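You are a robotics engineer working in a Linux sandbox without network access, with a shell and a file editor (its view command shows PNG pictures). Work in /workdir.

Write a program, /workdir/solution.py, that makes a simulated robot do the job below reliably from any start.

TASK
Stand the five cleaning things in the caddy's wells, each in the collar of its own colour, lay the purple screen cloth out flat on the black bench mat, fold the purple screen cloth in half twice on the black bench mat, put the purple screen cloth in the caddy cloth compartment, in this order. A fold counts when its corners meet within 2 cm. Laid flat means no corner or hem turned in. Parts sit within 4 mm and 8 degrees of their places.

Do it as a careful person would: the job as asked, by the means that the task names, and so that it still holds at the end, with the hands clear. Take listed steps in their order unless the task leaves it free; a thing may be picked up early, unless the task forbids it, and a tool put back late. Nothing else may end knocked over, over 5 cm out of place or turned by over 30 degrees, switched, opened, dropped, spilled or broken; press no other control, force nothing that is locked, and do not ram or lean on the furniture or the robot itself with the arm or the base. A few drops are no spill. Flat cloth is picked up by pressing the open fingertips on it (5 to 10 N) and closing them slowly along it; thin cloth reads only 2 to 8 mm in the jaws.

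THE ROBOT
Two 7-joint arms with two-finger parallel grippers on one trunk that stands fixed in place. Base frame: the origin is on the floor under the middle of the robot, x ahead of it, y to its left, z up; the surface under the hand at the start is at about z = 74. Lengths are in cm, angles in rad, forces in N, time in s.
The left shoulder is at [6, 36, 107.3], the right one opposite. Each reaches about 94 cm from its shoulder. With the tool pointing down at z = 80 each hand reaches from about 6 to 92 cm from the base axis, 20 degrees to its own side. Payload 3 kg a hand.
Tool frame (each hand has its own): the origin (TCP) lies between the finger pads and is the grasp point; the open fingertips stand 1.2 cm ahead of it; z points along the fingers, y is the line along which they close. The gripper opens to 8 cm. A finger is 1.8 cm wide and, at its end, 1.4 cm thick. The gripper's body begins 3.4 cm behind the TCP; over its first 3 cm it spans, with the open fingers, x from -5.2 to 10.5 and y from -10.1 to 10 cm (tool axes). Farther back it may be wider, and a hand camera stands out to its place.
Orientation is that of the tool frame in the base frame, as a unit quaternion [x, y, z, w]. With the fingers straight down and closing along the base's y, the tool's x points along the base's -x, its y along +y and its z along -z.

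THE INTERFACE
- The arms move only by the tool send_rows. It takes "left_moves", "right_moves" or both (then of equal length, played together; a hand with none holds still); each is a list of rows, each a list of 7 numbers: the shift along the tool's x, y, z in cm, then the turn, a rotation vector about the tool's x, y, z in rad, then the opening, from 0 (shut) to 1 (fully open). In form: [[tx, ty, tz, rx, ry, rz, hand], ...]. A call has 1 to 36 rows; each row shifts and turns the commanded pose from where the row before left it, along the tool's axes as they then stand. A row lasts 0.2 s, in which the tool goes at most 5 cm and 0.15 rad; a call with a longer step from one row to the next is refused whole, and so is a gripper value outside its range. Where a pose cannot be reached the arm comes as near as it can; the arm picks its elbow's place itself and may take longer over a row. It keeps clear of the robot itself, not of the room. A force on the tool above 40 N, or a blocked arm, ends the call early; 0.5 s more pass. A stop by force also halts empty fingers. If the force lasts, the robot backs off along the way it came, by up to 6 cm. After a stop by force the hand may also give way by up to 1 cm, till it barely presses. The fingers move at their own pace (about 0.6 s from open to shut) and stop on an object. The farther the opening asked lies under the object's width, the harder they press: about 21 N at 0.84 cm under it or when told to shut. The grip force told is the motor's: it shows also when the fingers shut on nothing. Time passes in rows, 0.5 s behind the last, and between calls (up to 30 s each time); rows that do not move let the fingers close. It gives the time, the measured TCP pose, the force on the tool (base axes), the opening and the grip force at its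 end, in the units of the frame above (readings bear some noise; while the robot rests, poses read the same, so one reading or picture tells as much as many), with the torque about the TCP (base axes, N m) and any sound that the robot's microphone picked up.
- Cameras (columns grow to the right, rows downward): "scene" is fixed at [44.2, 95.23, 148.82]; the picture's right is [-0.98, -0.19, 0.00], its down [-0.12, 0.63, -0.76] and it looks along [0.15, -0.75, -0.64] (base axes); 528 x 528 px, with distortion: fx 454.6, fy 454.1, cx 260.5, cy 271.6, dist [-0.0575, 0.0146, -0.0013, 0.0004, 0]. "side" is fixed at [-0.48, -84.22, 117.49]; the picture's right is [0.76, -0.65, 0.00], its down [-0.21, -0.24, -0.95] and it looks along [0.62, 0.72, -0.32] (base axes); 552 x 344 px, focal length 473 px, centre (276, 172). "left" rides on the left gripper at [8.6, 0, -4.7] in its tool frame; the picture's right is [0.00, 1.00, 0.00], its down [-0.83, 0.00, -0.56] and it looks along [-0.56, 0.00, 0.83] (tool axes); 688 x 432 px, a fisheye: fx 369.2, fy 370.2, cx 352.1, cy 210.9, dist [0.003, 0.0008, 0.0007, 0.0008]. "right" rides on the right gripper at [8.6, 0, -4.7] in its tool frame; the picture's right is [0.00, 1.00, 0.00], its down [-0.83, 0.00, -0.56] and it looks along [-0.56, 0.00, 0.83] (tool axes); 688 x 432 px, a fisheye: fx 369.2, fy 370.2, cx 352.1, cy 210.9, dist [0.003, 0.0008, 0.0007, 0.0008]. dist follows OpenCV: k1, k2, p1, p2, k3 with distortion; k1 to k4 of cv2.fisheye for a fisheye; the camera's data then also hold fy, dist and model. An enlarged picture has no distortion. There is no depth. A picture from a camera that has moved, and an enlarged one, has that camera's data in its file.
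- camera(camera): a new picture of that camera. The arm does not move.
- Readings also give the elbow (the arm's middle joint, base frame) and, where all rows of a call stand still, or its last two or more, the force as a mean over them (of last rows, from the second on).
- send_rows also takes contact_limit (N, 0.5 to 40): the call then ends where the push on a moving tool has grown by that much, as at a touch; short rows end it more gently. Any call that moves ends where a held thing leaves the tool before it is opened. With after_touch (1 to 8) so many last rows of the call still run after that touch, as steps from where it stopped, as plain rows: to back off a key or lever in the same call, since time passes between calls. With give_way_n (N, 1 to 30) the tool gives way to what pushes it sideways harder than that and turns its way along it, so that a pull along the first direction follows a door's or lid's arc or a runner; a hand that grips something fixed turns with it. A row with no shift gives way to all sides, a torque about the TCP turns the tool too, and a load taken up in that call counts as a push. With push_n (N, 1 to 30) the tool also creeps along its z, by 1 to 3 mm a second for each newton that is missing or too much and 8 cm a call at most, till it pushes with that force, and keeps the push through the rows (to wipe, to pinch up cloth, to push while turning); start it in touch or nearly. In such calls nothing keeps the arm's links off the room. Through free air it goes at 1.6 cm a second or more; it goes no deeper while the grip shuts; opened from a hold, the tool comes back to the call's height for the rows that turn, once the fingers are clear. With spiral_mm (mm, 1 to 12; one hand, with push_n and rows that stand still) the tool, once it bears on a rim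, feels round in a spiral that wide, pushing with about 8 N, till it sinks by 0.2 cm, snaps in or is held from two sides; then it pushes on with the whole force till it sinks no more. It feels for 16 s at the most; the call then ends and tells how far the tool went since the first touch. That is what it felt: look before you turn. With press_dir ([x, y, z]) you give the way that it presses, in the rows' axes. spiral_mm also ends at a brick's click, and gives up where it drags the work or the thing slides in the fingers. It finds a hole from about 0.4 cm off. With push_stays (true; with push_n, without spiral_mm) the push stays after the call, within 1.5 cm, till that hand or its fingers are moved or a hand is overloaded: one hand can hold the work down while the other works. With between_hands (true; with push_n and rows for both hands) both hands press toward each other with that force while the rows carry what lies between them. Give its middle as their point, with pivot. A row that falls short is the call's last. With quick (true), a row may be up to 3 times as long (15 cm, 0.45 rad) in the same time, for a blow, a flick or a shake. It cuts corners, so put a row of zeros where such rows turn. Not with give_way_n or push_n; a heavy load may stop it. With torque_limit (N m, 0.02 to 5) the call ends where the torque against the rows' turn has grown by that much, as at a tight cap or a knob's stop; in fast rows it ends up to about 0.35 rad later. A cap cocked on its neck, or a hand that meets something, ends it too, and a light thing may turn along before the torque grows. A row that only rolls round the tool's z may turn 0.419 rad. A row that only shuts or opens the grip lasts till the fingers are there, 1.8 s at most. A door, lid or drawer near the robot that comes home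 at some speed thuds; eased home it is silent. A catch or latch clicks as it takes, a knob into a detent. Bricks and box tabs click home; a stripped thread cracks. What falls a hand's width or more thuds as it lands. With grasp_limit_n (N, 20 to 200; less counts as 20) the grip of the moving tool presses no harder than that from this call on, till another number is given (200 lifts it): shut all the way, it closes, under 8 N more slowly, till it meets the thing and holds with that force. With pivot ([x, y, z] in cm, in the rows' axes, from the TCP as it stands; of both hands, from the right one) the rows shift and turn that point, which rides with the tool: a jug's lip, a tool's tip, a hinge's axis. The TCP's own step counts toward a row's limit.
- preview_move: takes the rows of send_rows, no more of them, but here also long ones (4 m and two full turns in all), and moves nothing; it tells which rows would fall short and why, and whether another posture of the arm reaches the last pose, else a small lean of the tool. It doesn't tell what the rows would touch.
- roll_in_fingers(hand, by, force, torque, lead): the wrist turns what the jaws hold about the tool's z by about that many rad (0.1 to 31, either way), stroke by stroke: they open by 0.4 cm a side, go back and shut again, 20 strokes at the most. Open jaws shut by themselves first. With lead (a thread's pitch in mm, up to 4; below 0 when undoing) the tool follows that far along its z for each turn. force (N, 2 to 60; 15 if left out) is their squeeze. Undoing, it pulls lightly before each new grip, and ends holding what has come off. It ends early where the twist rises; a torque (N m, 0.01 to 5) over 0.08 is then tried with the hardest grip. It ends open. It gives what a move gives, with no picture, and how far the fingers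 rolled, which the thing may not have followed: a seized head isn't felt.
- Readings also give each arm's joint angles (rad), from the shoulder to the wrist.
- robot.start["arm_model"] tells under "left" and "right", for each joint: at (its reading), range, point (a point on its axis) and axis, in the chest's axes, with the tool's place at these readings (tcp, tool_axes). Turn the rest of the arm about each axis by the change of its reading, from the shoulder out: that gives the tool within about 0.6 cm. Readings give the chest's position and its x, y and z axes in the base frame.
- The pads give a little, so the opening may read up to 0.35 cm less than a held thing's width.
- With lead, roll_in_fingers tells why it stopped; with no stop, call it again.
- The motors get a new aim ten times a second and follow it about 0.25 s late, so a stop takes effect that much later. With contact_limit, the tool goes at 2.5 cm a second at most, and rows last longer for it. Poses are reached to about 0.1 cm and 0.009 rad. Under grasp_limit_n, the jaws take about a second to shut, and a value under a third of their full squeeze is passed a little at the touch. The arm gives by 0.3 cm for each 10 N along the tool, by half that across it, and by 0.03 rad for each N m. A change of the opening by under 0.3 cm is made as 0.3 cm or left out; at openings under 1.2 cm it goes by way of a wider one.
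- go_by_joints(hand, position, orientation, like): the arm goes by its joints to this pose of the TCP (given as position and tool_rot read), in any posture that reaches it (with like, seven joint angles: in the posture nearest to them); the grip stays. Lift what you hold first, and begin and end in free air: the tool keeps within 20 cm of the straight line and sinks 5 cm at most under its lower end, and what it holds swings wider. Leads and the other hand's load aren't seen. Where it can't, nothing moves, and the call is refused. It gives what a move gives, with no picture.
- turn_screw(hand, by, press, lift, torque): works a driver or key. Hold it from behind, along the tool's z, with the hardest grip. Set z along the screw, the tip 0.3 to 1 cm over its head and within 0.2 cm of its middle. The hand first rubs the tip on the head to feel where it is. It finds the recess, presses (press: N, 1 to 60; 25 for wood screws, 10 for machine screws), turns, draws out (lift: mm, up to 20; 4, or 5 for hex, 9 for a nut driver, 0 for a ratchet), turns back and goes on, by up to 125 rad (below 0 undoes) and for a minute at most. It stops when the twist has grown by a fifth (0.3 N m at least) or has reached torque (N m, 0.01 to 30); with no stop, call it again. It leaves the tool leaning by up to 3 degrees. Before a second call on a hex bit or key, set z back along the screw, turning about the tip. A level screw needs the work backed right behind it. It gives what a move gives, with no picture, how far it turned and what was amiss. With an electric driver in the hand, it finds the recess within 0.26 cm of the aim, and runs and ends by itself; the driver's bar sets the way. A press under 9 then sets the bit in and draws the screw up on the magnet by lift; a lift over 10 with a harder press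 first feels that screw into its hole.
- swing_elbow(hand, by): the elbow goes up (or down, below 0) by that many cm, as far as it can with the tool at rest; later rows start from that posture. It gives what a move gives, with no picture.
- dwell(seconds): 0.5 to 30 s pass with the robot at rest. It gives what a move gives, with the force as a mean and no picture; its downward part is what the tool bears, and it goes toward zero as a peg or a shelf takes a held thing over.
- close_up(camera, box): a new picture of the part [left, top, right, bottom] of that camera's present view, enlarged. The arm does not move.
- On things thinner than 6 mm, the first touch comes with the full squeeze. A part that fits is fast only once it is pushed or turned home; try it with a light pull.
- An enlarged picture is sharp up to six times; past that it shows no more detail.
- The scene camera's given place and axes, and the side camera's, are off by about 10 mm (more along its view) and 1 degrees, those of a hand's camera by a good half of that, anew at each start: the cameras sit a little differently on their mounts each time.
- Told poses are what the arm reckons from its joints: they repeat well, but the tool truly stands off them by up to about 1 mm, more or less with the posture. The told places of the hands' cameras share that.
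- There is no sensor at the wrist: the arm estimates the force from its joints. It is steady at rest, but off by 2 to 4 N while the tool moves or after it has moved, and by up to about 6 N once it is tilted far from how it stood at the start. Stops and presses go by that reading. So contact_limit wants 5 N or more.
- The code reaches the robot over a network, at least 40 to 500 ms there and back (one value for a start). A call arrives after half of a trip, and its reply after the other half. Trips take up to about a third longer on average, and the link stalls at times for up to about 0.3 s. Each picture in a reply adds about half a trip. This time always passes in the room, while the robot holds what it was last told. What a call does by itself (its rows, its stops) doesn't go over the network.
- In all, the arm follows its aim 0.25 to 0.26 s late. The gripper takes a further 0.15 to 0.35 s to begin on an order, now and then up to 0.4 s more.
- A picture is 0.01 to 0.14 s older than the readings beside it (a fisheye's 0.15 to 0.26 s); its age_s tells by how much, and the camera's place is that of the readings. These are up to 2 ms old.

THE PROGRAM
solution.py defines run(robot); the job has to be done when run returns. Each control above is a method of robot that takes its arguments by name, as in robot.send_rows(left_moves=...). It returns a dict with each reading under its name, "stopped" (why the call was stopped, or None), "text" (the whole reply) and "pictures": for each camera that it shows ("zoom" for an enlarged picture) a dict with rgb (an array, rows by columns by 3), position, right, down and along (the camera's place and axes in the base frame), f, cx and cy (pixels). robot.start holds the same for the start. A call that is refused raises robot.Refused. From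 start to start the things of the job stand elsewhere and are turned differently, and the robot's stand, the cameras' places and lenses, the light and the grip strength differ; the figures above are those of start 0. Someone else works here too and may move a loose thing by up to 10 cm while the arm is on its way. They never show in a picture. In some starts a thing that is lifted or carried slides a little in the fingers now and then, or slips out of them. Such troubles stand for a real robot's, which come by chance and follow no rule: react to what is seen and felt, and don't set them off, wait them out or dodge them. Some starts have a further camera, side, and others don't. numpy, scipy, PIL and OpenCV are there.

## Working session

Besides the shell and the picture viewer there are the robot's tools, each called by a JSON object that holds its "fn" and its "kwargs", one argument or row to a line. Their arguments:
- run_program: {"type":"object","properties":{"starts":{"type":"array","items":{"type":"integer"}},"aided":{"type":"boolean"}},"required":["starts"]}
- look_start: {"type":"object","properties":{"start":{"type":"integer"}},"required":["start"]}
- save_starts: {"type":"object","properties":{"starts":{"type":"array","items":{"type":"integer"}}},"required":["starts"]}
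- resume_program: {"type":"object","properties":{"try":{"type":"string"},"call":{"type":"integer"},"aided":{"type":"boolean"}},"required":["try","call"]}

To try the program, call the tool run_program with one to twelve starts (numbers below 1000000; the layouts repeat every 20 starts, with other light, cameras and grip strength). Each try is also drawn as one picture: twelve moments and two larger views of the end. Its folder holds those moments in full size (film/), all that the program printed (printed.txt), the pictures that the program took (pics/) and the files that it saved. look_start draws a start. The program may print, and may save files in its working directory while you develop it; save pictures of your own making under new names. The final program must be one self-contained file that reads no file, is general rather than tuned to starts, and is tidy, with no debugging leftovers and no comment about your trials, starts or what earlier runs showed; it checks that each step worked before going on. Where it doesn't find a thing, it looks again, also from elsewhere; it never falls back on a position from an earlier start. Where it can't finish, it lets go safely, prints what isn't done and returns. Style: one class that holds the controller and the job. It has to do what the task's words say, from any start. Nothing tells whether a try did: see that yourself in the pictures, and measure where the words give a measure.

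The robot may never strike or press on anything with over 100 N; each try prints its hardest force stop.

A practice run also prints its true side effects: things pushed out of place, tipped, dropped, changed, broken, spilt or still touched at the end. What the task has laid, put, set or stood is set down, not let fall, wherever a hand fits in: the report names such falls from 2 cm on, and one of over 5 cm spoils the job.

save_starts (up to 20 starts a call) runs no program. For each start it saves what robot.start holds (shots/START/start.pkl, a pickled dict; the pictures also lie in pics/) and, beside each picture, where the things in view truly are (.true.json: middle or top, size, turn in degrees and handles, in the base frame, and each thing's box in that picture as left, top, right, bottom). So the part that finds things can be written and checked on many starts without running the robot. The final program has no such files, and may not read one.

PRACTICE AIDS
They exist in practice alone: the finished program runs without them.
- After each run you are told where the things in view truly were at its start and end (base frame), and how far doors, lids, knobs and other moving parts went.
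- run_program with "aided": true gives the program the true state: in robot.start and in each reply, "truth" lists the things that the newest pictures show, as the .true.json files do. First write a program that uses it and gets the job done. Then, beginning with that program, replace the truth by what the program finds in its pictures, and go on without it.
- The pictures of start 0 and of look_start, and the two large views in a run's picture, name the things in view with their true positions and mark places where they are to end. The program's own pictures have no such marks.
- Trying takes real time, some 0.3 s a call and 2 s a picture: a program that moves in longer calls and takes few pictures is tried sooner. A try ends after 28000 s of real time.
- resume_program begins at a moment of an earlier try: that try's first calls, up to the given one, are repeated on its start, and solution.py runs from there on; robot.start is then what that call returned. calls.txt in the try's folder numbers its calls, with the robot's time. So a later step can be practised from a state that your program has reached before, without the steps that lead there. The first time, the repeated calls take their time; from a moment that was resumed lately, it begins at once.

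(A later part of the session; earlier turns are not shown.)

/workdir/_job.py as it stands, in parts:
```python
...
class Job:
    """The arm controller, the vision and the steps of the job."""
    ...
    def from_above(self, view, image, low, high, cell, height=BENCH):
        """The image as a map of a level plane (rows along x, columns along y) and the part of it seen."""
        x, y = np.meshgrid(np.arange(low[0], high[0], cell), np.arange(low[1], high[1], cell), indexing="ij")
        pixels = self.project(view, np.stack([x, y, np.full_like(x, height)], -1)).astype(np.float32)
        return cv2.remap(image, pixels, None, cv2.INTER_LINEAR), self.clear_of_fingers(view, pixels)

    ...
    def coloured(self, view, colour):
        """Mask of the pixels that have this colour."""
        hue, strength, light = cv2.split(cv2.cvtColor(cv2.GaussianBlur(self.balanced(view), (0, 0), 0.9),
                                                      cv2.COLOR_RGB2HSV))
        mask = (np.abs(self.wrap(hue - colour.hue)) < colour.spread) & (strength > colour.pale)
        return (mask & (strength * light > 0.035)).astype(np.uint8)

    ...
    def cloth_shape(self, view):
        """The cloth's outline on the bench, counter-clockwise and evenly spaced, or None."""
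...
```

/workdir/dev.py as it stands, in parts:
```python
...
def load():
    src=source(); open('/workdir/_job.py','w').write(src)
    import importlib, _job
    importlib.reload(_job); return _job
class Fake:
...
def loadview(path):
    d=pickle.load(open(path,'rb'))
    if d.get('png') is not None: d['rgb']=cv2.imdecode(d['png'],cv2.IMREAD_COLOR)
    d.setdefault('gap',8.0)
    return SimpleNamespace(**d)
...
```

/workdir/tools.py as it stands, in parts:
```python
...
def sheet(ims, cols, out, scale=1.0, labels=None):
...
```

```bash
cd /workdir; cat > one.py <<'EOF'
# top-down maps of given views: one.py px half run_start/call ...
from dev import *
from tools import sheet
J=load(); k=float(sys.argv[1]); half=float(sys.argv[2]); ims=[];lab=[]
for a in sys.argv[3:]:
    d,c0=a.split('/'); f=glob.glob(f'/workdir/runs/{d}/v{int(c0):03d}_*.pkl')[0]
    v=loadview(f); j=J.Job(Fake(0)); j.mount,j.mat,j.balance=v.mount,v.mat,v.balance
    sh=j.cloth_shape(v); c=(sh.points.min(0)+sh.points.max(0))/2
    im,seen=j.from_above(v,v.rgb,c-half,c+half,1/k,74.1); im=np.ascontiguousarray(im[::-1,::-1])
    m,_=j.from_above(v,j.coloured(v,J.PURPLE),c-half,c+half,1/k,74.1)
    m=np.percentile(im[...,2][m[::-1,::-1]>0],90); im=np.clip(im*(215/max(m,1)),0,255).astype(np.uint8)
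    P=lambda p: tuple(int(round(a)) for a in ((c+half-np.array(p[:2]))*k-1)[::-1])
    for t in v.state.get('truth',[]):
        if 'purple' in t['name']:
            for p in t['own_corners']: cv2.circle(im,P(p),4,(0,255,0) if p[2]<74.5 else (255,255,0),1)
    ims.append(im); lab.append(a)
sheet(ims,max(1,min(len(ims),int(1500/(2*half*k)))),'v/a.png',1.0,lab)
EOF
python3 one.py 12 20 057_start140/540 057_start140/556 057_start138/593
```

```text
(no output)
```

View /workdir/v/a.png

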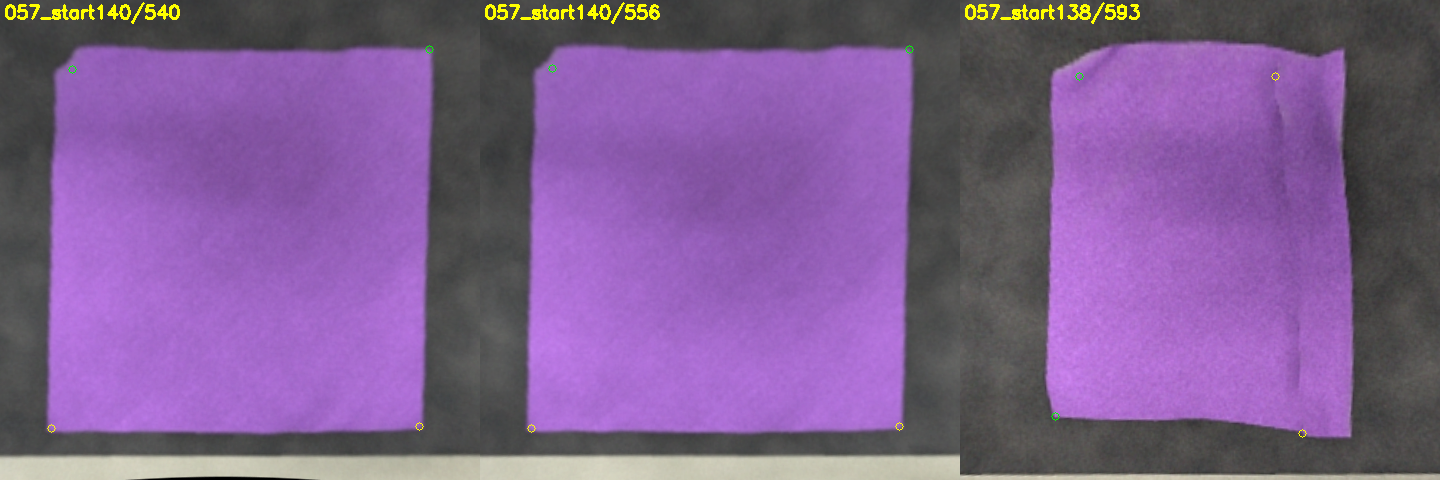

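```bash
cd /workdir; cp -r src src_ctx11; cat ed.py; cat src/10_geom.py src/30_camera.py
```

```text
import re
def sub(f, a, b, n=1):
    p='/workdir/src/'+f; s=open(p).read(); assert s.count(a)==n,(f,a,s.count(a)); open(p,'w').write(s.replace(a,b))
def between(f, a, b, new):
    p='/workdir/src/'+f; s=open(p).read(); i=s.index(a); k=s.index(b,i+1) if b else len(s); open(p,'w').write(s[:i]+new+s[k:])
    # ------------------------------------------------------------------ geometry

    @staticmethod
    def check(condition, trouble):
        if not condition:
            raise Unfinished(trouble)

    @staticmethod
    def unit(v):
        v = np.asarray(v, float)
        return v / np.maximum(np.linalg.norm(v, axis=-1, keepdims=True), 1e-9)

    @staticmethod
    def heading(degrees):
        return np.array([np.cos(np.radians(degrees)), np.sin(np.radians(degrees))])

    @staticmethod
    def bearing(v):
        return float(np.degrees(np.arctan2(v[1], v[0])))

    @staticmethod
    def wrap(degrees, period=360.0):
        return (degrees + period / 2) % period - period / 2

    @staticmethod
    def tool(yaw=0.0, pitch=0.0, roll=0.0):
        """Tool axes for a stance. At zero the fingers point down and close along y, with the camera
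        on the robot's side; pitch leans the fingers away from the camera, roll leans them along y."""
        turn = Rotation.from_euler("ZYX", [yaw, -pitch, roll], degrees=True).as_matrix()
        return turn @ np.diag([-1.0, 1.0, -1.0])

    @classmethod
    def placed(cls, frame, x, y):
        """Base coordinates of a point given in a level frame (x, y, turn in degrees)."""
        along = cls.heading(frame[2])
        return np.asarray(frame[:2]) + np.multiply.outer(x, along) + np.multiply.outer(y, [-along[1], along[0]])

    def on_mat(self, x, y):
        return self.placed(self.mat, x, y)

    @classmethod
    def within(cls, frame, points, half):
        """Which points lie in a rectangle that reaches half (x, y) to either side of a frame's origin."""
        local = cls.placed([0, 0, -frame[2]], *(np.asarray(points)[..., :2] - frame[:2]).T)
        return np.all(np.abs(local) < half, axis=-1)

    @staticmethod
    def at_height(points, height):
        points = np.asarray(points, float)[..., :2]
        return np.concatenate([points, np.full_like(points[..., :1], height)], -1)

    # ------------------------------------------------------------------ cameras

    def view(self, camera, picture):
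        axes = Rotation.from_matrix(np.array([picture["right"], picture["down"], picture["along"]]).T).as_matrix()
        return SimpleNamespace(
            camera=camera, rgb=np.asarray(picture["rgb"]), origin=np.array(picture["position"], float), axes=axes,
            focal=np.array([picture["f"], picture.get("fy", picture["f"])], float),
            centre=np.array([picture["cx"], picture["cy"]], float),
            gap=self.state.get(camera + "_grip_width"), model=picture.get("model"), dist=np.array(picture.get("dist", [0.0] * 5), float))

    def look(self, camera):
        return self.view(camera, self.call("camera", camera=camera)["pictures"][camera])

    def camera_pose(self, view, mount=None):
        """Place and axes of a view's camera, with the error of its mount taken out."""
        mount = self.mount.get(view.camera, np.zeros(6)) if mount is None else mount
        return view.origin + view.axes @ mount[:3], view.axes @ Rotation.from_rotvec(mount[3:]).as_matrix()

    def project(self, view, points, mount=None):
        origin, axes = self.camera_pose(view, mount)
        local = (np.asarray(points, float) - origin) @ axes
        off_axis = np.maximum(np.hypot(local[..., 0], local[..., 1]), 1e-9)
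        if view.model == "fisheye":
            angle = np.arctan2(off_axis, local[..., 2])
            radius = angle * np.polyval([*view.dist[3::-1], 1.0], angle ** 2)
        else:
            radius = np.minimum(off_axis / np.maximum(local[..., 2], 1e-3), 3.0)
            radius = radius * np.polyval([view.dist[1], view.dist[0], 1.0], radius ** 2)
        return local[..., :2] * (radius / off_axis)[..., None] * view.focal + view.centre

    def rays(self, view, pixels):
        flat = (np.asarray(pixels, float) - view.centre) / view.focal
        radius = np.maximum(np.linalg.norm(flat, axis=-1), 1e-9)
        terms = view.dist[3::-1] if view.model == "fisheye" else view.dist[1::-1]
        true = radius
        for _ in range(5):
            true = radius / np.polyval([*terms, 1.0], true ** 2)
        angle = true if view.model == "fisheye" else np.arctan(true)
        local = np.concatenate([flat * (np.sin(angle) / radius)[..., None], np.cos(angle)[..., None]], -1)
        return local @ self.camera_pose(view)[1].T

    def on_level(self, view, pixels, height=BENCH):
        """Where the pixels' rays meet a level plane."""
        origin, rays = self.camera_pose(view)[0], self.rays(view, pixels)
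        return origin + rays * ((height - origin[2]) / np.minimum(rays[..., 2:], -1e-3))

    @staticmethod
    def in_picture(view, pixels, margin=2):
        size = np.array(view.rgb.shape[1::-1])
        return np.all((pixels >= margin) & (pixels <= size - 1 - margin), axis=-1)

    @staticmethod
    def sample(image, pixels):
        pixels = np.asarray(pixels, float)
        return ndimage.map_coordinates(image, [pixels[..., 1], pixels[..., 0]], order=1, mode="nearest")

    def clear_of_fingers(self, view, pixels):
        """Pixels that lie in the picture and outside the part of it that the fingers may fill."""
        across, down = np.moveaxis((pixels - view.centre) / view.focal, -1, 0)
        beyond = np.abs(across) - np.arctan(view.gap / 20) + 0.1
        fingers = (down > 0.34 - 0.0175 * view.gap) & (beyond > 0) & (beyond < 0.55)
        return self.in_picture(view, pixels) & ~fingers

    def from_above(self, view, image, low, high, cell, height=BENCH):
        """The image as a map of a level plane (rows along x, columns along y) and the part of it seen."""
        x, y = np.meshgrid(np.arange(low[0], high[0], cell), np.arange(low[1], high[1], cell), indexing="ij")
        pixels = self.project(view, np.stack([x, y, np.full_like(x, height)], -1)).astype(np.float32)
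        return cv2.remap(image, pixels, None, cv2.INTER_LINEAR), self.clear_of_fingers(view, pixels)

    @staticmethod
    def grey(view):
        return view.rgb.astype(np.float32).mean(axis=2)

    # ------------------------------------------------------------------ the mat and the cameras' mounts

    def find_mat(self, views):
        """Middle and turn of the dark rectangle with a light border; also how well it matches."""
        low, high, cell = np.array([15.0, -70.0]), np.array([115.0, 70.0]), 0.5
        total = count = 0.0
        for view in views:
            level, seen = self.from_above(view, np.log(self.grey(view) + 10), low, high, cell)
            total, count = total + level * seen, count + seen
        seen = (count > 0).astype(np.float32)
        level = (total / np.maximum(count, 1)).astype(np.float32)
        best = (-np.inf, None)
        span = np.arange(-76, 77) * cell
        for turn in range(-12, 13, 3):
            along = self.heading(turn)
            local = [np.add.outer(span * along[0], span * along[1]), np.add.outer(-span * along[1], span * along[0])]
            score = 0.0
            for axis, sign in EDGES:
                beyond = sign * local[axis] - MAT[axis] / 2
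                beside = np.abs(local[1 - axis]) < MAT[1 - axis] / 2
                means, shares = [], []
                for middle in (1.2, -1.2):
                    band = ((np.abs(beyond - middle) < 1.1) & beside).astype(np.float32)
                    share, light = (cv2.filter2D(m, -1, band / band.sum(), borderType=cv2.BORDER_CONSTANT)
                                    for m in (seen, level))
                    means.append(light / np.maximum(share, 1e-3))
                    shares.append(np.clip(3 * share, 0, 1))
                score = score + np.minimum(*shares) * (np.tanh(1.5 * (means[0] - means[1])) - 0.25)
            cell_index = np.unravel_index(score.argmax(), score.shape)
            if score[cell_index] > best[0]:
                best = (score[cell_index], np.array([*(low + np.array(cell_index) * cell), turn]))
        return best[1], best[0]

    def mat_edges(self, view, reach):
        """Pixels on the mat's outline, found within reach (cm) of where it is expected, and their edges."""
        grey = cv2.GaussianBlur(self.grey(view), (0, 0), 0.8)
        found, edges = [], []
        for edge, (axis, sign) in enumerate(EDGES):
            local = np.zeros((2, 50, 41))
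            local[axis] = sign * (MAT[axis] / 2 + np.linspace(-reach, reach, 41))
            local[1 - axis] = np.linspace(-1, 1, 50)[:, None] * (MAT[1 - axis] / 2 - 2)
            pixels = self.project(view, np.dstack([self.on_mat(*local), np.full((50, 41), BENCH)]))
            for line, profile in zip(pixels, self.sample(grey, pixels)):
                dark, light = profile[:5].mean(), profile[-5:].mean()
                rising = np.flatnonzero(np.diff((profile > (dark + light) / 2).astype(int)))
                if len(rising) == 1 and light > 1.5 * dark and self.clear_of_fingers(view, line).all():
                    k = rising[0]
                    share = ((dark + light) / 2 - profile[k]) / (profile[k + 1] - profile[k])
                    found.append(line[k] + share * (line[k + 1] - line[k]))
                    edges.append(edge)
        return np.reshape(found, (-1, 2)), np.array(edges, int)

    def fit_mounts(self, views):
        """Fit the mat's place and both cameras' mounts to the mat's outline in all views."""
        prior = np.array([0.5, 0.5, 0.5, 0.012, 0.012, 0.012] * 2)

        def misfit(values):
            self.mat = values[:3]
            self.mount = {"left": values[4:10], "right": values[10:16]}
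            along = self.heading(self.mat[2])
            normals = np.array([-along, along, [along[1], -along[0]], [-along[1], along[0]]])
            parts = [values[4:] / prior * 0.3]
            for view, (pixels, edges) in zip(views, outlines):
                points = self.on_level(view, pixels)
                beyond = np.sum((points[:, :2] - self.mat[:2]) * normals[edges], 1) - MAT[edges // 2] / 2 - values[3]
                parts.append(beyond * 300 / np.linalg.norm(points - view.origin, axis=1))
            return np.concatenate(parts)

        values = np.concatenate([self.mat, [0.0], self.mount["left"], self.mount["right"]])
        for reach in (2.5, 1.2, 0.8):
            outlines = [self.mat_edges(view, reach) for view in views]
            values = least_squares(misfit, values, loss="soft_l1", x_scale=np.r_[1, 1, 1, 1, prior]).x
        errors = misfit(values)[12:]
        return float(np.median(np.abs(errors))) if len(errors) > 100 else np.inf

    def survey(self):
        """Find the mat, then calibrate both hand cameras on its outline from several poses."""
        for x, y, z, pitch in ((52, 20, 108, -15), (46, 22, 118, -8), (58, 26, 116, -15)):
            self.move(rest=1, **{h: [([x, SIDE[h] * y, z], (0, pitch), 1.0)] for h in HANDS})
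            views = [self.look(h) for h in HANDS]
            self.mat, match = self.find_mat(views)
            if match > 1.0 and self.fit_mounts(views) < 0.6:
                break
        else:
            raise Unfinished("the bench mat was not found")
        for x, y, z, yaw, pitch in ((-14, 22, 95, 45, -20), (-12, 20, 93, -50, -25), (-14, 23, 92, 0, -45),
                                    (-8, 22, 97, -10, 10)):
            self.move(rest=1, **{h: [([*self.on_mat(x, SIDE[h] * y), z], (SIDE[h] * yaw, pitch))]
                                 for h in HANDS})
            views += [self.look(h) for h in HANDS]
        if self.fit_mounts(views) > 0.6:
            raise Unfinished("the hand cameras could not be calibrated")
        grid = self.at_height(self.on_mat(*np.meshgrid(np.linspace(-20, 20, 30), np.linspace(-26, 26, 30))), BENCH)
        for view in views[:2]:
            pixels = self.project(view, grid)
            columns, rows = pixels[self.clear_of_fingers(view, pixels)].astype(int).T
            neutral = np.median(view.rgb[rows, columns], axis=0)
            self.balance[view.camera] = neutral.mean() / neutral
        return views
```

```bash
cd /workdir; cat src/40_things.py
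```

```text
    # ------------------------------------------------------------------ seeing the five things

    def balanced(self, view):
        return (view.rgb * (self.balance.get(view.camera, np.ones(3)) / 255)).astype(np.float32)

    def coloured(self, view, colour):
        """Mask of the pixels that have this colour."""
        hue, strength, light = cv2.split(cv2.cvtColor(cv2.GaussianBlur(self.balanced(view), (0, 0), 0.9),
                                                      cv2.COLOR_RGB2HSV))
        mask = (np.abs(self.wrap(hue - colour.hue)) < colour.spread) & (strength > colour.pale)
        return (mask & (strength * light > 0.035)).astype(np.uint8)

    def tint(self, view, colour):
        """How much of this colour each pixel holds; zero for any grey."""
        weights = np.cos(np.radians(colour.hue - np.array([0, 120, 240])))
        return cv2.GaussianBlur(self.balanced(view) @ weights.astype(np.float32), (0, 0), 0.8)

    def outline(self, view, thing, foot, axis, beyond=0.0):
        """Points on the outline of a thing's coloured part as the camera sees it, moved outward by beyond."""
        levels, radii = np.array(thing.shape).T
        eye = self.camera_pose(view)[0] - foot
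        eye_level = eye @ axis
        near = self.unit(eye - eye_level * axis)
        distance = max(eye @ near, 1e-3)
        side = np.linspace(0.4, thing.painted - 0.4 - thing.label[1] + thing.label[0], 14)
        side = side + (side > thing.label[0]) * (thing.label[1] - thing.label[0])
        slope = (np.interp(side + 0.05, levels, radii) - np.interp(side - 0.05, levels, radii)) / 0.1
        graze = np.arccos(np.clip((np.interp(side, levels, radii) + slope * (eye_level - side)) / distance, -0.9, 0.9))
        arc = np.linspace(-0.9, 0.9, 15) * graze[0]
        height = np.concatenate([side, side, np.full(15, thing.heel), np.full(9, thing.painted)])
        angle = np.concatenate([graze, -graze, arc if eye_level > 0 else np.pi + arc, np.linspace(-0.9, 0.9, 9)])
        outward = np.outer(np.cos(angle), near) + np.outer(np.sin(angle), np.cross(axis, near))
        points = foot + np.outer(height, axis) + np.interp(height, levels, radii)[:, None] * outward
        tangent = np.vstack([np.tile(axis, (28, 1)), np.cross(axis, outward[28:])])
        normal = self.unit(np.cross(tangent, points - foot - eye))
        away = np.vstack([outward[:28], 0.3 * outward[28:43] - axis, np.tile(axis, (9, 1))])
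        return points + beyond * normal * np.sign(np.sum(normal * away, 1))[:, None]

    def trace(self, view, tint, thing, foot, axis, reach):
        """Where the colour ends near each outline point: pixels, normals (per cm) and whether found."""
        middle = self.project(view, self.outline(view, thing, foot, axis))
        normal = (self.project(view, self.outline(view, thing, foot, axis, 0.1)) - middle) / 0.1
        scale = np.maximum(np.linalg.norm(normal, axis=1), 1.0)
        reach = np.maximum(reach, 3.0 / scale)
        offsets = np.outer(reach, np.linspace(-1, 1, 25))
        lines = middle[:, None] + offsets[..., None] * normal[:, None]
        profile = self.sample(tint, lines)
        inner, outer = profile[:, :4].mean(1), profile[:, -4:].mean(1)
        share = np.clip((profile - outer[:, None]) / np.maximum(inner - outer, 1e-3)[:, None], 0, 1)
        edge = ((share[:, 1:] + share[:, :-1]).mean(1) - 1) * reach
        found = (inner - outer > 0.04) & (outer < 0.45 * inner) & self.in_picture(view, lines).all(1)
        return middle + edge[:, None] * normal, normal / scale[:, None] ** 2, found

    def fit_pose(self, views, thing, pose_of, values, stiffness, reaches=(0.5, 0.3, 0.2)):
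        """Fit the values of pose_of(values) -> (foot, axis) to the colour's edges; also the share that agrees."""
        tints = [self.tint(view, thing) for view in views]
        start = values = np.array(values, float)

        def misfit(trial):
            parts = [np.sum((self.project(view, self.outline(view, thing, *pose_of(trial))) - pixels) * normal, 1)[found]
                     for view, (pixels, normal, found) in zip(views, traces)]
            return np.concatenate([(trial - start) * stiffness, *parts])

        for reach in reaches:
            traces = [self.trace(view, tint, thing, *pose_of(values), reach) for view, tint in zip(views, tints)]
            values = least_squares(misfit, values, loss="cauchy", f_scale=reach / 5, max_nfev=25).x
        return values, np.sum(np.abs(misfit(values)[len(start):]) < 0.1) / (52 * len(views))

    def resting(self, thing, values):
        """Foot and axis of a thing that stands at (x, y), or lies with its foot at (x, y) toward a heading,
        perhaps raised by a fourth value on whatever is under it."""
        floor = WELL_FLOOR if self.within(self.caddy, values, CADDY / 2) else BENCH
        if len(values) == 2:
            return self.at_height(values, floor), UP
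        rise = (max(radius for _, radius in thing.shape) - thing.shape[0][1]) / 5.5
        return self.at_height(values, floor + thing.shape[0][1] + sum(values[3:])), self.unit([*self.heading(values[2]), rise])

    def capless(self, view, thing, foot, axis):
        """From 0, where a lying thing shows its cap at the end that is taken for its top, to 2, where the other end has it."""
        toward = self.camera_pose(view)[0] - foot
        crest = foot + 0.6 * np.interp(thing.painted + 0.5, *np.array(thing.shape).T) * self.unit(toward - toward @ axis * axis)
        beyond = np.array([0.35, 0.55, 0.75])
        ends = self.project(view, crest + np.multiply.outer([thing.painted + beyond, thing.heel - beyond], axis))
        top, bottom = np.log(self.sample(view.rgb.min(2), ends) + 10.0).mean(1)
        return 1 - np.tanh(thing.cap * (top - bottom))

    def on_bench(self, point):
        """Whether a point lies on the part of the bench that is worked on, and not behind the leaflet."""
        x, y = self.placed([0, 0, -self.mat[2]], *(point[:2] - self.mat[:2]))
        ahead, beside = self.placed([0, 0, -self.caddy[2]], *(point[:2] - self.caddy[:2]))
        return abs(x) < 33 and -57 < y < 68 and not (ahead > WELL_ROW + 5 and abs(beside) < 24)

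    def find_thing(self, view, name, near=None):
        """The best match of a thing in a view, standing or lying, or None; near is where it may still stand."""
        thing = THINGS[name]
        mask = self.coloured(view, thing)
        collar = self.well(thing) + (thing.collar + 0.6) * self.heading(np.arange(0, 360, 20)).T
        cv2.fillPoly(mask, [self.project(view, self.at_height(collar, COLLAR_TOP)).round().astype(np.int32)], 0)
        soft = cv2.GaussianBlur(mask.astype(np.float32), (0, 0), 1.0)
        shifts = self.at_height(np.stack(np.meshgrid(*[np.arange(-2.4, 2.5, 0.3)] * 2), -1).reshape(-1, 1, 2), 0.0)

        def shifted(guess):
            foot, axis = self.resting(thing, guess)
            inner, outer = (self.sample(soft, self.project(view, shifts + self.outline(view, thing, foot, axis, beyond))).mean(1)
                            for beyond in (-0.3, 0.3))
            shift = shifts[np.argmax(inner - outer), 0]
            doubt = 0.15 * self.capless(view, thing, foot + shift, axis) if len(guess) > 2 else 0.0
            return np.max(inner - outer) - doubt, np.r_[guess[:2] + shift[:2], guess[2:]]

        guesses = [] if near is None else [shifted(near[:2])]
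        _, _, stats, middles = cv2.connectedComponentsWithStats(cv2.dilate(mask, np.ones((5, 5), np.uint8)))
        for k in 1 + np.argsort(-stats[1:, cv2.CC_STAT_AREA])[:6]:
            upright, lying = (self.on_level(view, middles[k], BENCH + h) for h in (thing.painted / 2, 1.5))
            size = stats[k, cv2.CC_STAT_AREA] * (np.linalg.norm(upright - view.origin) / view.focal[0]) ** 2
            if self.on_bench(upright) and 1.5 < size < 110:
                turned = sorted((shifted(np.r_[lying[:2] - self.heading(a) * thing.painted / 2, a]) for a in range(0, 360, 12)),
                                key=lambda guess: -guess[0])
                guesses += [shifted(upright[:2]), *turned[:2], (turned[0][0], np.r_[turned[0][1], 0.0])]
        best = None
        for contrast, guess in guesses:
            if contrast > 0.28:
                values, agree = self.fit_pose([view], thing, lambda v: self.resting(thing, v), guess,
                                              np.array([0.02, 0.02, 0.002, 0.02])[:len(guess)])
                score = (agree + contrast) / 2 + 0.1 * (3 - len(guess))
                if score > (best.score if best else 0.48) and -0.5 < sum(values[3:]) < 6:
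                    foot, axis = self.resting(thing, values)
                    best = SimpleNamespace(foot=foot, axis=axis, standing=len(guess) == 2, score=score)
        return best

    # ------------------------------------------------------------------ seeing the caddy

    def well(self, thing, caddy=None):
        return self.placed(self.caddy if caddy is None else caddy, WELL_ROW, thing.well)

    def find_caddy(self, view):
        """Place the caddy by its five coloured collars; returns whether they were seen."""
        cell, low, high = 0.15, self.on_mat(-12, 18), self.on_mat(26, 68)
        maps = []
        for thing in THINGS.values():
            mask, seen = self.from_above(view, self.coloured(view, thing).astype(np.float32), low, high, cell, COLLAR_TOP)
            span = np.hypot(*np.meshgrid(*[np.arange(-20, 21) * cell] * 2)) - thing.collar
            ring, outside = np.abs(span) < 0.14, np.abs(span - 0.45) < 0.14
            maps.append(cv2.filter2D(mask * seen, -1, (ring / ring.sum() - outside / outside.sum()).astype(np.float32)))
        best = (0.0, None)
        for turn in np.arange(-30.0, 30.1, 1.5):
            offsets = [self.placed([0, 0, turn], 0.0, thing.well) / cell for thing in THINGS.values()]
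            score = sum(ndimage.shift(m, -np.round(offset), order=0) for m, offset in zip(maps, offsets))
            index = np.unravel_index(score.argmax(), score.shape)
            if score[index] > best[0]:
                best = (score[index], np.array([*(low + np.array(index) * cell - WELL_ROW * self.heading(turn)), turn]))
        if best[0] < 0.9:
            return False
        self.caddy = best[1]
        return self.fit_caddy(view, 1e-3) or len(self.stocked) > 2

    def fit_caddy(self, view, stiffness=0.3):
        """Refine the caddy's place on what shows of its collars; returns whether enough of them did."""
        caddy, things = self.caddy, list(THINGS.values())
        tints = [self.tint(view, thing) * cv2.dilate(self.coloured(view, thing), np.ones((7, 7), np.uint8))
                 for thing in things]
        spokes, offsets = self.heading(np.arange(0, 360, 10)).T, np.linspace(-0.42, 0.42, 15)

        def misfit(trial):
            return np.concatenate([np.linalg.norm(points - self.well(thing, trial), axis=1) - thing.collar
                                   for thing, points in zip(things, ridges)] + [[1e-3, 1e-3, stiffness] * (trial - self.caddy)])

        for _ in range(3):
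            ridges = []
            for thing, tint in zip(things, tints):
                lines = self.well(thing, caddy) + spokes[:, None] * (thing.collar + offsets)[:, None]
                pixels = self.project(view, self.at_height(lines, COLLAR_TOP))
                profile = self.sample(tint, pixels)
                peak = profile.max(1)
                good = (peak > 0.08) & (profile[:, [0, -1]].max(1) < 0.4 * peak) & self.in_picture(view, pixels).all(1)
                weight = np.maximum(profile - 0.5 * peak[:, None], 0)[good]
                ridges.append(np.einsum("ij,ijk->ik", weight / weight.sum(1, keepdims=True), lines[good]))
            caddy = least_squares(misfit, caddy, loss="cauchy", f_scale=0.06).x
        if np.sum(np.abs(misfit(caddy)[:-3]) < 0.1) < 12:
            return False
        self.caddy = caddy
        return True


    def seated(self, view, thing):
        """Whether the mouth of a thing's well is filled by its colour or by its light label."""
        span = np.linspace(-0.45, 0.45, 7) * thing.collar
        mouth, deck = (self.project(view, self.at_height(self.placed(self.caddy, *np.meshgrid(x, thing.well + span)), COLLAR_TOP))
                       for x in (WELL_ROW + span, [WELL_ROW - 2.5]))
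        light = [np.mean(self.sample(self.grey(view), pixels)) for pixels in (mouth, deck)]
        return np.mean(self.sample(self.coloured(view, thing), mouth)) + light[0] / light[1] > 0.6 * thing.collar
```

```bash
cd /workdir; cat src/50_stock.py
```

```text
    # ------------------------------------------------------------------ keeping clear

    def surface(self, thing, foot, axis):
        """Points on the surface of a thing."""
        levels, radii = np.array(thing.shape).T
        heights = np.linspace(0, levels[-1], 9)
        across = self.unit(np.cross(axis, [0.6, 0.8, 0.1]))
        ring = self.heading(np.arange(0, 360, 45)).T @ [across, np.cross(axis, across)]
        return (foot + heights[:, None, None] * axis + np.interp(heights, levels, radii)[:, None, None] * ring).reshape(-1, 3)

    def fixtures(self):
        """Points on the wall, on the caddy's rim and on the leaflet that leans behind it."""
        y, z = (a.ravel() for a in np.meshgrid(np.arange(-60.0, 70.0, 2.0), np.arange(0.0, 28.0, 2.0)))
        wall = np.column_stack([self.on_mat(np.full_like(y, WALL), y), BENCH + z])
        near = np.abs(y) < 36
        leaflet = np.column_stack([self.placed(self.caddy, WELL_ROW + 4.9 + 0.5 * z[near], y[near]), BENCH + z[near]])
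        span = np.linspace(-0.5, 0.5, 26)
        rim = [self.placed(self.caddy, *(CADDY * np.column_stack(np.broadcast_arrays(x, y))).T)
               for x, y in ((span, -0.5), (span, 0.5), (-0.5, span), (0.5, span), (0.28, span))]
        return np.vstack([wall, leaflet, self.at_height(np.vstack(rim), COLLAR_TOP)])

    def neighbours(self, name):
        return {other: self.surface(THINGS[other], seen.foot, seen.axis) for other, seen in self.seen.items() if other != name}

    def obstacles(self, name):
        return np.vstack([self.fixtures(), self.heap, *self.neighbours(name).values()])

    def clearance(self, position, stance, gap, points):
        """Distance from the points, and from the bench, to a hand whose fingers stand gap apart."""
        axes = self.tool(*stance)
        local = (points - position) @ axes
        boxes = (([-5.2, -10.1, -25.0], [10.5, 10.1, -3.4]), ([-0.9, -gap / 2 - 1.5, -3.4], [0.9, gap / 2 + 1.5, TIP]))
        beyond = [np.maximum(low - local, local - high) for low, high in np.array(boxes)]
        distance = min(np.min(np.linalg.norm(np.maximum(b, 0), axis=1) + np.minimum(b.max(1), 0), initial=50) for b in beyond)
        return min(distance, position[2] - self.hang(stance) - BENCH)

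    def hang(self, stance):
        """How far the gripper's body reaches below the TCP."""
        corners = np.array([[x, y, -3.4] for x in (-5.2, 10.5) for y in (-10.1, 10.1)])
        return -(corners @ self.tool(*stance)[2]).min()

    def grip(self, hand, thing, found, stance):
        """The TCP's place for holding a thing, and the thing's width there. It is held near its top, but by
        its middle where it lies and the hand is upright."""
        if found.standing:
            return found.foot + thing.grip[HANDS.index(hand)] * UP, thing.width
        length, (upright, lean) = thing.shape[-1][0], self.heading(abs(stance[1]))
        level = min(thing.grip[0], length - 1.2) if lean else length / 2
        point = found.foot + level * found.axis
        low = found.foot[2] - thing.shape[0][1] + TIP * upright + 0.9 * lean + 0.25 - point[2]
        width = thing.width if lean else 2 * np.interp(level, *np.array(thing.shape).T)
        return point - self.tool(*stance)[:, 2] * max(low, 0.0) / upright, width

    def stances(self, hand, thing, found):
        """The stances in which a hand might take a thing, each with how awkward it is."""
        if found.standing:
            return [((yaw, pitch), pitch / 25 + abs(yaw) / 400) for pitch in (8, 20, 32, 44) for yaw in range(-90, 91, 15)]
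        middle, heading = self.azimuth(hand, found.foot) - SIDE[hand] * 45, self.bearing(found.axis)
        yaws = [self.easy_yaw(hand, found.foot, heading + turn) for turn in (0, 180)]
        stances = [((yaw, 0), 2 + abs(yaw - middle) / 200) for yaw in yaws]
        ends = found.foot + np.outer([-1.0, thing.painted + 1.0], found.axis)
        plain = self.within(self.mat, ends, MAT / 2).all() and found.foot[2] < BENCH + thing.shape[0][1] + 0.2
        return stances + [((yaws[0], -42), 0.0)] * bool(plain and -135 < SIDE[hand] * (yaws[0] - middle) < 105)

    def grasps(self, hand, name, found):
        """Stances for taking a thing, best first, each with the thing that is in its way or None."""
        others, fixed = self.neighbours(name), self.fixtures()
        options = []
        for stance, awkward in self.stances(hand, THINGS[name], found):
            position, width = self.grip(hand, THINGS[name], found, stance)
            room = {key: self.clearance(position, stance, width + 2.4, points)
                    for key, points in (*others.items(), ("fixtures", fixed))}
            tightest = min(room, key=room.get)
            if self.reaches(hand, position, stance, 1.0) and (room["fixtures"] > 0.5 or stance[1] == 0):
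                cloth = self.clearance(position, stance, width + 2.4, self.heap)
                merit = min(room[tightest], 1.2) + 0.15 * min(cloth, 1.0) - awkward + 5 * (room[tightest] > 0.4)
                options.append((merit, stance, tightest if room[tightest] < 0.4 and tightest in others else None))
        return [option[1:] for option in sorted(options, key=lambda option: -option[0])]

    def free_spot(self, held, pitch):
        """The place on the mat, within reach of both hands, that is farthest from everything else.
        A hand that leans far forward can only do so at some distance from its shoulder."""
        taken = self.obstacles(held.name)[:, :2]
        spots = np.array([self.on_mat(x, y) for x in np.arange(-14.0, 9.0, 2.0) for y in np.arange(-22.0, 22.0, 2.0)])
        spots = spots[(np.abs(spots[:, 1]) < 15) & (spots[:, 0] > 44) & (spots[:, 0] < 72)]
        spots = spots[np.linalg.norm(spots - self.shoulder[held.hand][:2], axis=1) > (68 if pitch > 30 else 0)]
        room = np.linalg.norm(spots[:, None] - taken, axis=2).min(1)
        return self.at_height(spots[np.argmax(np.minimum(room, 13) + 0.05 * spots[:, 1] - 0.06 * np.abs(spots[:, 0] - self.mat[0] + 8))], BENCH)

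    # ------------------------------------------------------------------ finding, taking and setting down

    def scan(self, hand):
        """Take a picture and note the things that it shows well."""
        view = self.look(hand)
        for name in THINGS:
            found = None if name in self.stocked else self.find_thing(view, name, self.last_place.get(name))
            if found and (name not in self.seen or found.score > 0.75):
                self.seen[name] = found
        return view

    def note_heap(self, view):
        """Keep a rough dome over the crumpled cloth, to stay clear of it."""
        low, cell = self.on_mat(-30, -62), 1.0
        mask, seen = self.from_above(view, self.coloured(view, PURPLE), low, low + [60, 124], cell, BENCH + 3)
        depth = ndimage.distance_transform_edt(ndimage.binary_fill_holes(mask * seen)) * cell
        if np.count_nonzero(depth) > 60:
            self.heap = np.column_stack([low + np.argwhere(depth) * cell, BENCH + np.minimum(2.5 + 1.5 * depth[depth > 0], 9.5)])

    def outlooks(self, near):
        """Poses from which the hands' cameras see the whole bench, those nearest to a point first."""
        poses = [(hand, np.array([*self.on_mat(x, SIDE[hand] * y), 98.0]), (SIDE[hand] * yaw, 0)) for hand in HANDS
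                 for x, y, yaw in ((-16, 30, 75), (-22, 42, 0), (-6, 44, 0), (2, 24, 50), (-14, 50, -60),
                                   (-20, 10, 0), (-4, 14, 0), (-10, 12, -60))]
        poses = [pose for pose in poses if self.reaches(*pose)]
        return sorted(poses, key=lambda pose: np.linalg.norm(pose[1][:2] + 9 * self.heading(pose[2][0]) - near[:2]))

    def look_out(self, hand, position, stance):
        self.use(hand)
        self.travel(hand, position, stance, 1.0)
        self.note_heap(self.scan(hand))

    def search(self, name, near):
        """Look over the bench until a thing is found."""
        for outlook in self.outlooks(near):
            if name not in self.seen:
                self.look_out(*outlook)
        self.check(name in self.seen, f"the {name} was not found")

    def pick(self, hand, name, stance):
        """Grip a thing where it is seen to be. Returns its foot and axis in the tool's axes, or None."""
        thing, expected = THINGS[name], self.seen.pop(name)
        position, width = self.grip(hand, thing, expected, stance)
        opening, level = (width + 2.4) / 8, 87.0 + max(self.hang(stance), TIP)
        back = (level - position[2]) * np.tan(np.radians(max(stance[1], 0))) * self.heading(stance[0])
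        self.use(hand)
        self.travel(hand, self.at_height(position[:2] - back, level), stance, opening)
        self.scan(hand)
        found = self.seen.get(name)
        if not found or found.axis @ expected.axis < 0.9 or np.linalg.norm(found.foot - expected.foot) > 1.5:
            return None
        if not found.standing:
            stance = (stance[0] + self.wrap(self.bearing(found.axis) - stance[0], 180), stance[1])
        position = self.grip(hand, thing, found, stance)[0]
        if stance[1] == 0 and (self.clearance(position, stance, width + 2.4, self.fixtures()) < 0.2 or self.misses % 4 == 3):
            self.roll_free(hand, name, position, width, stance)
            return None
        top = self.at_height(position, self.surface(thing, found.foot, found.axis)[:, 2].max() + TIP + 1.0)
        stopped = (self.move(step=2.0, **{hand: [(self.at_height(position, level), stance), (top,)]})
                   or self.go(hand, position, stance, step=0.5, rest=1, options={"contact_limit": 8}))
        if found.standing:
            found = self.find_thing(self.look(hand), name, found.foot)
        if not stopped and found and found.standing == expected.standing:
            goal = self.grip(hand, thing, found, stance)[0]
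            if np.linalg.norm(goal - position) < 0.9 and self.settle(hand, goal, stance):
                self.move(**{hand: [(None, None, (width + 0.8) / 8), (None, None, 0.0)]}, rest=4)
                if abs(self.width(hand) - width) < max(0.5, 0.3 * width):
                    axes = self.orientation(hand)
                    return SimpleNamespace(name=name, hand=hand, foot=(found.foot - self.position(hand)) @ axes, axis=found.axis @ axes)
        self.let_go(hand, opening)
        return None

    def roll_free(self, hand, name, middle, width, stance):
        """Roll a lying thing a little toward its roomier side, under the shut fingertips."""
        points, across = self.obstacles(name)[:, :2], self.heading(stance[0] + 90)
        way = max((across, -across), key=lambda side: cdist([middle[:2] + 2 * side], points).min())
        lead = np.clip(1.7 - cdist([middle[:2]], points).min(), -0.8, 0.7)
        crest = self.seen.pop(name).foot[2] - THINGS[name].shape[0][1] + width
        start = self.at_height(middle[:2] + lead * way, crest + TIP)
        self.go(hand, self.at_height(start, 88.0), stance, 0.0, rest=3)
        self.go(hand, start + 0.1 * UP, step=0.5, options={"contact_limit": 6})
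        if self.position(hand)[2] < start[2] + 0.8:
            self.move(rest=2, options={"push_n": 4}, **{hand: [(None,)]})
            self.go(hand, self.position(hand) + self.at_height(2 * (1.1 - lead) * way, 0.0), step=0.3, options={"push_n": 4})
        self.lift_off(hand)

    def let_go(self, hand, opening):
        """Open the fingers a little and lift the hand straight off."""
        self.held = None
        self.move(**{hand: [(None, None, opening)]}, rest=3)
        self.go(hand, self.at_height(self.position(hand), 87.0 + max(self.hang(self.stance(hand)), TIP)), step=1.5)

    def holding(self, hand, held):
        return self.opening[hand] == 0 and self.width(hand) > 0.4 * THINGS[held.name].width

    def check_grip(self, hand, held, view):
        """Measure anew how a thing sits in the fingers; returns whether it was seen there."""
        axes, position = self.orientation(hand), self.position(hand)

        def pose_of(values):
            turn = Rotation.from_rotvec([values[3], values[4], 0.0])
            return position + axes @ (turn.apply(held.foot) + values[:3]), axes @ turn.apply(held.axis)

        values, agree = self.fit_pose([view], THINGS[held.name], pose_of, np.zeros(5), np.array([0.3, 0.5, 0.1, 5.0, 1.0]),
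                                      (0.8, 0.5, 0.3, 0.2))
        if agree > 0.4:
            foot, axis = pose_of(values)
            held.foot, held.axis = (foot - position) @ axes, axis @ axes
        return agree > 0.4

    def hand_for(self, held, foot, stance):
        """Where the TCP has to be for the held thing's foot to be at this point."""
        return foot - self.tool(*stance) @ held.foot

    def carry(self, hand, held, route, stance):
        """Carry a thing along a route, no higher than is needed; returns whether it is still held."""
        thing, start, first = THINGS[held.name], self.position(hand), self.stance(hand)
        foot = self.foot_of(hand, held)
        points = self.obstacles(held.name)
        corners = np.array([foot, *route])[:, :2]
        way = np.vstack([np.linspace(a, b, 16) for a, b in zip(corners, corners[1:])])
        close = np.linalg.norm(points[:, None, :2] - way, axis=2).min(1) < max(r for _, r in thing.shape) + 1.5
        level = max(route[-1][2], np.max(points[close, 2], initial=BENCH) + 1.2)
        stances = [*np.linspace(first, [*stance, 0.0][:3], 16), *[stance] * (len(way) - 16)]
        while level < 86 and min(self.clearance(self.hand_for(held, self.at_height(spot, level), s), s, thing.width, points)
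                                 for spot, s in zip(way[1:], stances[1:])) < 0.8:
            level += 1.0
        path = [(self.hand_for(held, self.at_height(spot, level), stance), stance) for spot in route]
        stopped = (self.go(hand, start + (level - foot[2]) * UP, step=1.0)
                   or self.move(step=2.5, turn=6.0, rest=1, **{hand: [*path, (self.hand_for(held, route[-1], stance),)]}))
        return not stopped and self.holding(hand, held)

    def lower(self, hand, held, level, step):
        """Lower the held thing's foot to a level or until it touches; returns the height that it reached."""
        for limit in (6, 8):
            height = self.foot_of(hand, held)[2]
            if height > level + 0.75 and not self.go(hand, self.position(hand) - (height - level) * UP, step=step,
                                                     options={"contact_limit": limit}):
                break
        return self.foot_of(hand, held)[2]

    def foot_of(self, hand, held):
        return self.position(hand) + self.orientation(hand) @ held.foot

    def turn(self, hand, held):
        """Lift a thing that lay. A leaning hand turns it upright; an upright hand turns its top to the robot, for a leaning one."""
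        (yaw, pitch, _), heading = self.stance(hand), self.bearing(self.orientation(hand) @ held.axis)
        pitch = pitch + 90 if pitch < -20 else 0
        spot, points = self.free_spot(held, pitch), self.obstacles(held.name)
        close = cdist(points[:, :2], np.linspace(self.position(hand), spot, 12)[:, :2]).min(1) < 14
        level = min(np.max(points[close, 2], initial=BENCH) + 13, 97.0)
        stance = (0 if pitch else self.easy_yaw(hand, spot, yaw + 180 - heading), pitch)
        if not self.go(hand, self.at_height(self.position(hand), level), step=1.2):
            self.go(hand, self.at_height(spot, level), stance, step=2.5, turn=6.0, rest=1)
        if pitch:
            self.check_grip(hand, held, self.look(hand))

    def set_down(self, hand, held):
        """Stand the held thing on a free part of the mat, or lay it there where it is held level."""
        thing, stance, axis = THINGS[held.name], self.stance(hand), self.orientation(hand) @ held.axis
        goal = SimpleNamespace(foot=self.free_spot(held, stance[1]), axis=UP, standing=axis[2] > 0.7)
        if goal.standing:
            pitch = np.degrees(np.arctan2(-held.axis[0], -held.axis[2]))
            while self.hang((0, pitch)) > -held.foot @ held.axis - 0.4 and pitch > 36:
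                pitch -= 1
            stance = (next((s[0] for s, _ in self.grasps(hand, held.name, goal) if abs(s[1] - pitch) < 9), 0), pitch)
        else:
            goal.axis, goal.foot = axis, self.at_height(goal.foot - axis * thing.shape[-1][0] / 2, BENCH + thing.shape[0][1])
        if self.carry(hand, held, [goal.foot + 1.5 * UP], stance):
            if goal.standing:
                self.check_grip(hand, held, self.look(hand))
            self.lower(hand, held, goal.foot[2] - 0.4, 0.2)
        goal.foot = self.at_height(self.foot_of(hand, held), goal.foot[2])
        self.seen[held.name] = goal
        self.let_go(hand, (self.width(hand) + 1.6) / 8)

    # ------------------------------------------------------------------ stocking the caddy

    def insert(self, held):
        """Stand the thing that the left hand holds in its well; returns whether it went in."""
        thing, stance = THINGS[held.name], (self.caddy[2], self.stance("left")[1])
        hover = COLLAR_TOP + 0.9
        route = [self.at_height(self.placed(self.caddy, WELL_ROW - back, thing.well), hover) for back in (7.0, 0.0)]
        if not self.carry("left", held, route, stance):
            return False
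        for nudge in ((0, 0), (0.2, 0), (-0.2, 0), (0, 0.2), (0, -0.2)):
            view = self.look("left")
            if not self.fit_caddy(view) or not self.check_grip("left", held, view):
                return False
            goal = self.at_height(self.well(thing) + nudge, COLLAR_TOP + 0.4)
            self.settle("left", self.hand_for(held, goal, stance), stance)
            if (self.lower("left", held, COLLAR_TOP - 0.8, 0.1) < COLLAR_TOP - 0.55
                    and self.lower("left", held, WELL_FLOOR - 0.3, 0.2) < WELL_FLOOR + 0.8):
                self.let_go("left", (self.width("left") + 0.7) / 8)
                return self.seated(self.look("left"), thing)
            self.go("left", self.hand_for(held, self.at_height(goal, hover), stance), step=0.5, rest=1)
        return False

    def locate_caddy(self):
        """Find the caddy beside the mat and note which things stand in their wells."""
        self.use("left")
        for x, y, z in ((3, 42.5, 92), (0, 36, 94), (-4, 48, 94), (-8, 42.5, 96)):
            self.travel("left", np.array([*self.on_mat(x, y), z]), (0, 5), 1.0)
            view = self.look("left")
            if self.find_caddy(view):
                break
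        else:
            raise Unfinished("the caddy was not found")
        for name in list(self.stocked):
            self.seen[name].foot = self.at_height(self.well(THINGS[name]), WELL_FLOOR)
            if not self.seated(view, THINGS[name]):
                self.stocked.remove(name)
                del self.seen[name]

    def advance(self, name, shift=False):
        """Do the next thing that brings a thing nearer to its well, or (shift) only out of the way."""
        self.search(name, self.last_place.get(name, self.mat))
        found = self.seen[name]
        self.last_place[name] = found.foot
        hand = "left" if found.foot[1] > -18 else "right"
        options = self.grasps(hand, name, found)
        self.check(options, f"the {name} is out of reach")
        blocker = options[0][1]
        if blocker and blocker not in self.stocked and not shift:
            return self.advance(blocker, True)
        stances = [stance for stance, other in options if other == blocker]
        stance = stances[self.misses // 2 % len(stances)]
        held = self.held = self.pick(hand, name, stance)
        self.misses = 0 if held else self.misses + 1
        if not held:
            return
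        direct = found.standing and hand == "left" and not shift and stance[1] < 25
        if direct and self.insert(held):
            self.stocked.append(name)
            self.seen[name] = SimpleNamespace(foot=self.at_height(self.well(THINGS[name]), WELL_FLOOR), axis=UP, standing=True)
            return
        if not found.standing:
            self.turn(hand, held)
        self.pause()
        if self.holding(hand, held):
            self.set_down(hand, held)
        else:
            self.last_place[name] = self.foot_of(hand, held)
            self.let_go(hand, 0.5)
        if direct:
            self.locate_caddy()

    def find_things(self):
        self.locate_caddy()
        for side in SIDE.values():
            self.look_out(*self.outlooks(self.on_mat(-20, 42 * side))[0])
        for name in THINGS:
            self.search(name, self.mat)

    def stock_caddy(self):
        for _ in range(40):
            missing = [name for name in THINGS if name not in self.stocked]
            if not missing:
                return
            self.advance(missing[0])
        raise Unfinished("not all things could be stood in their wells")
```

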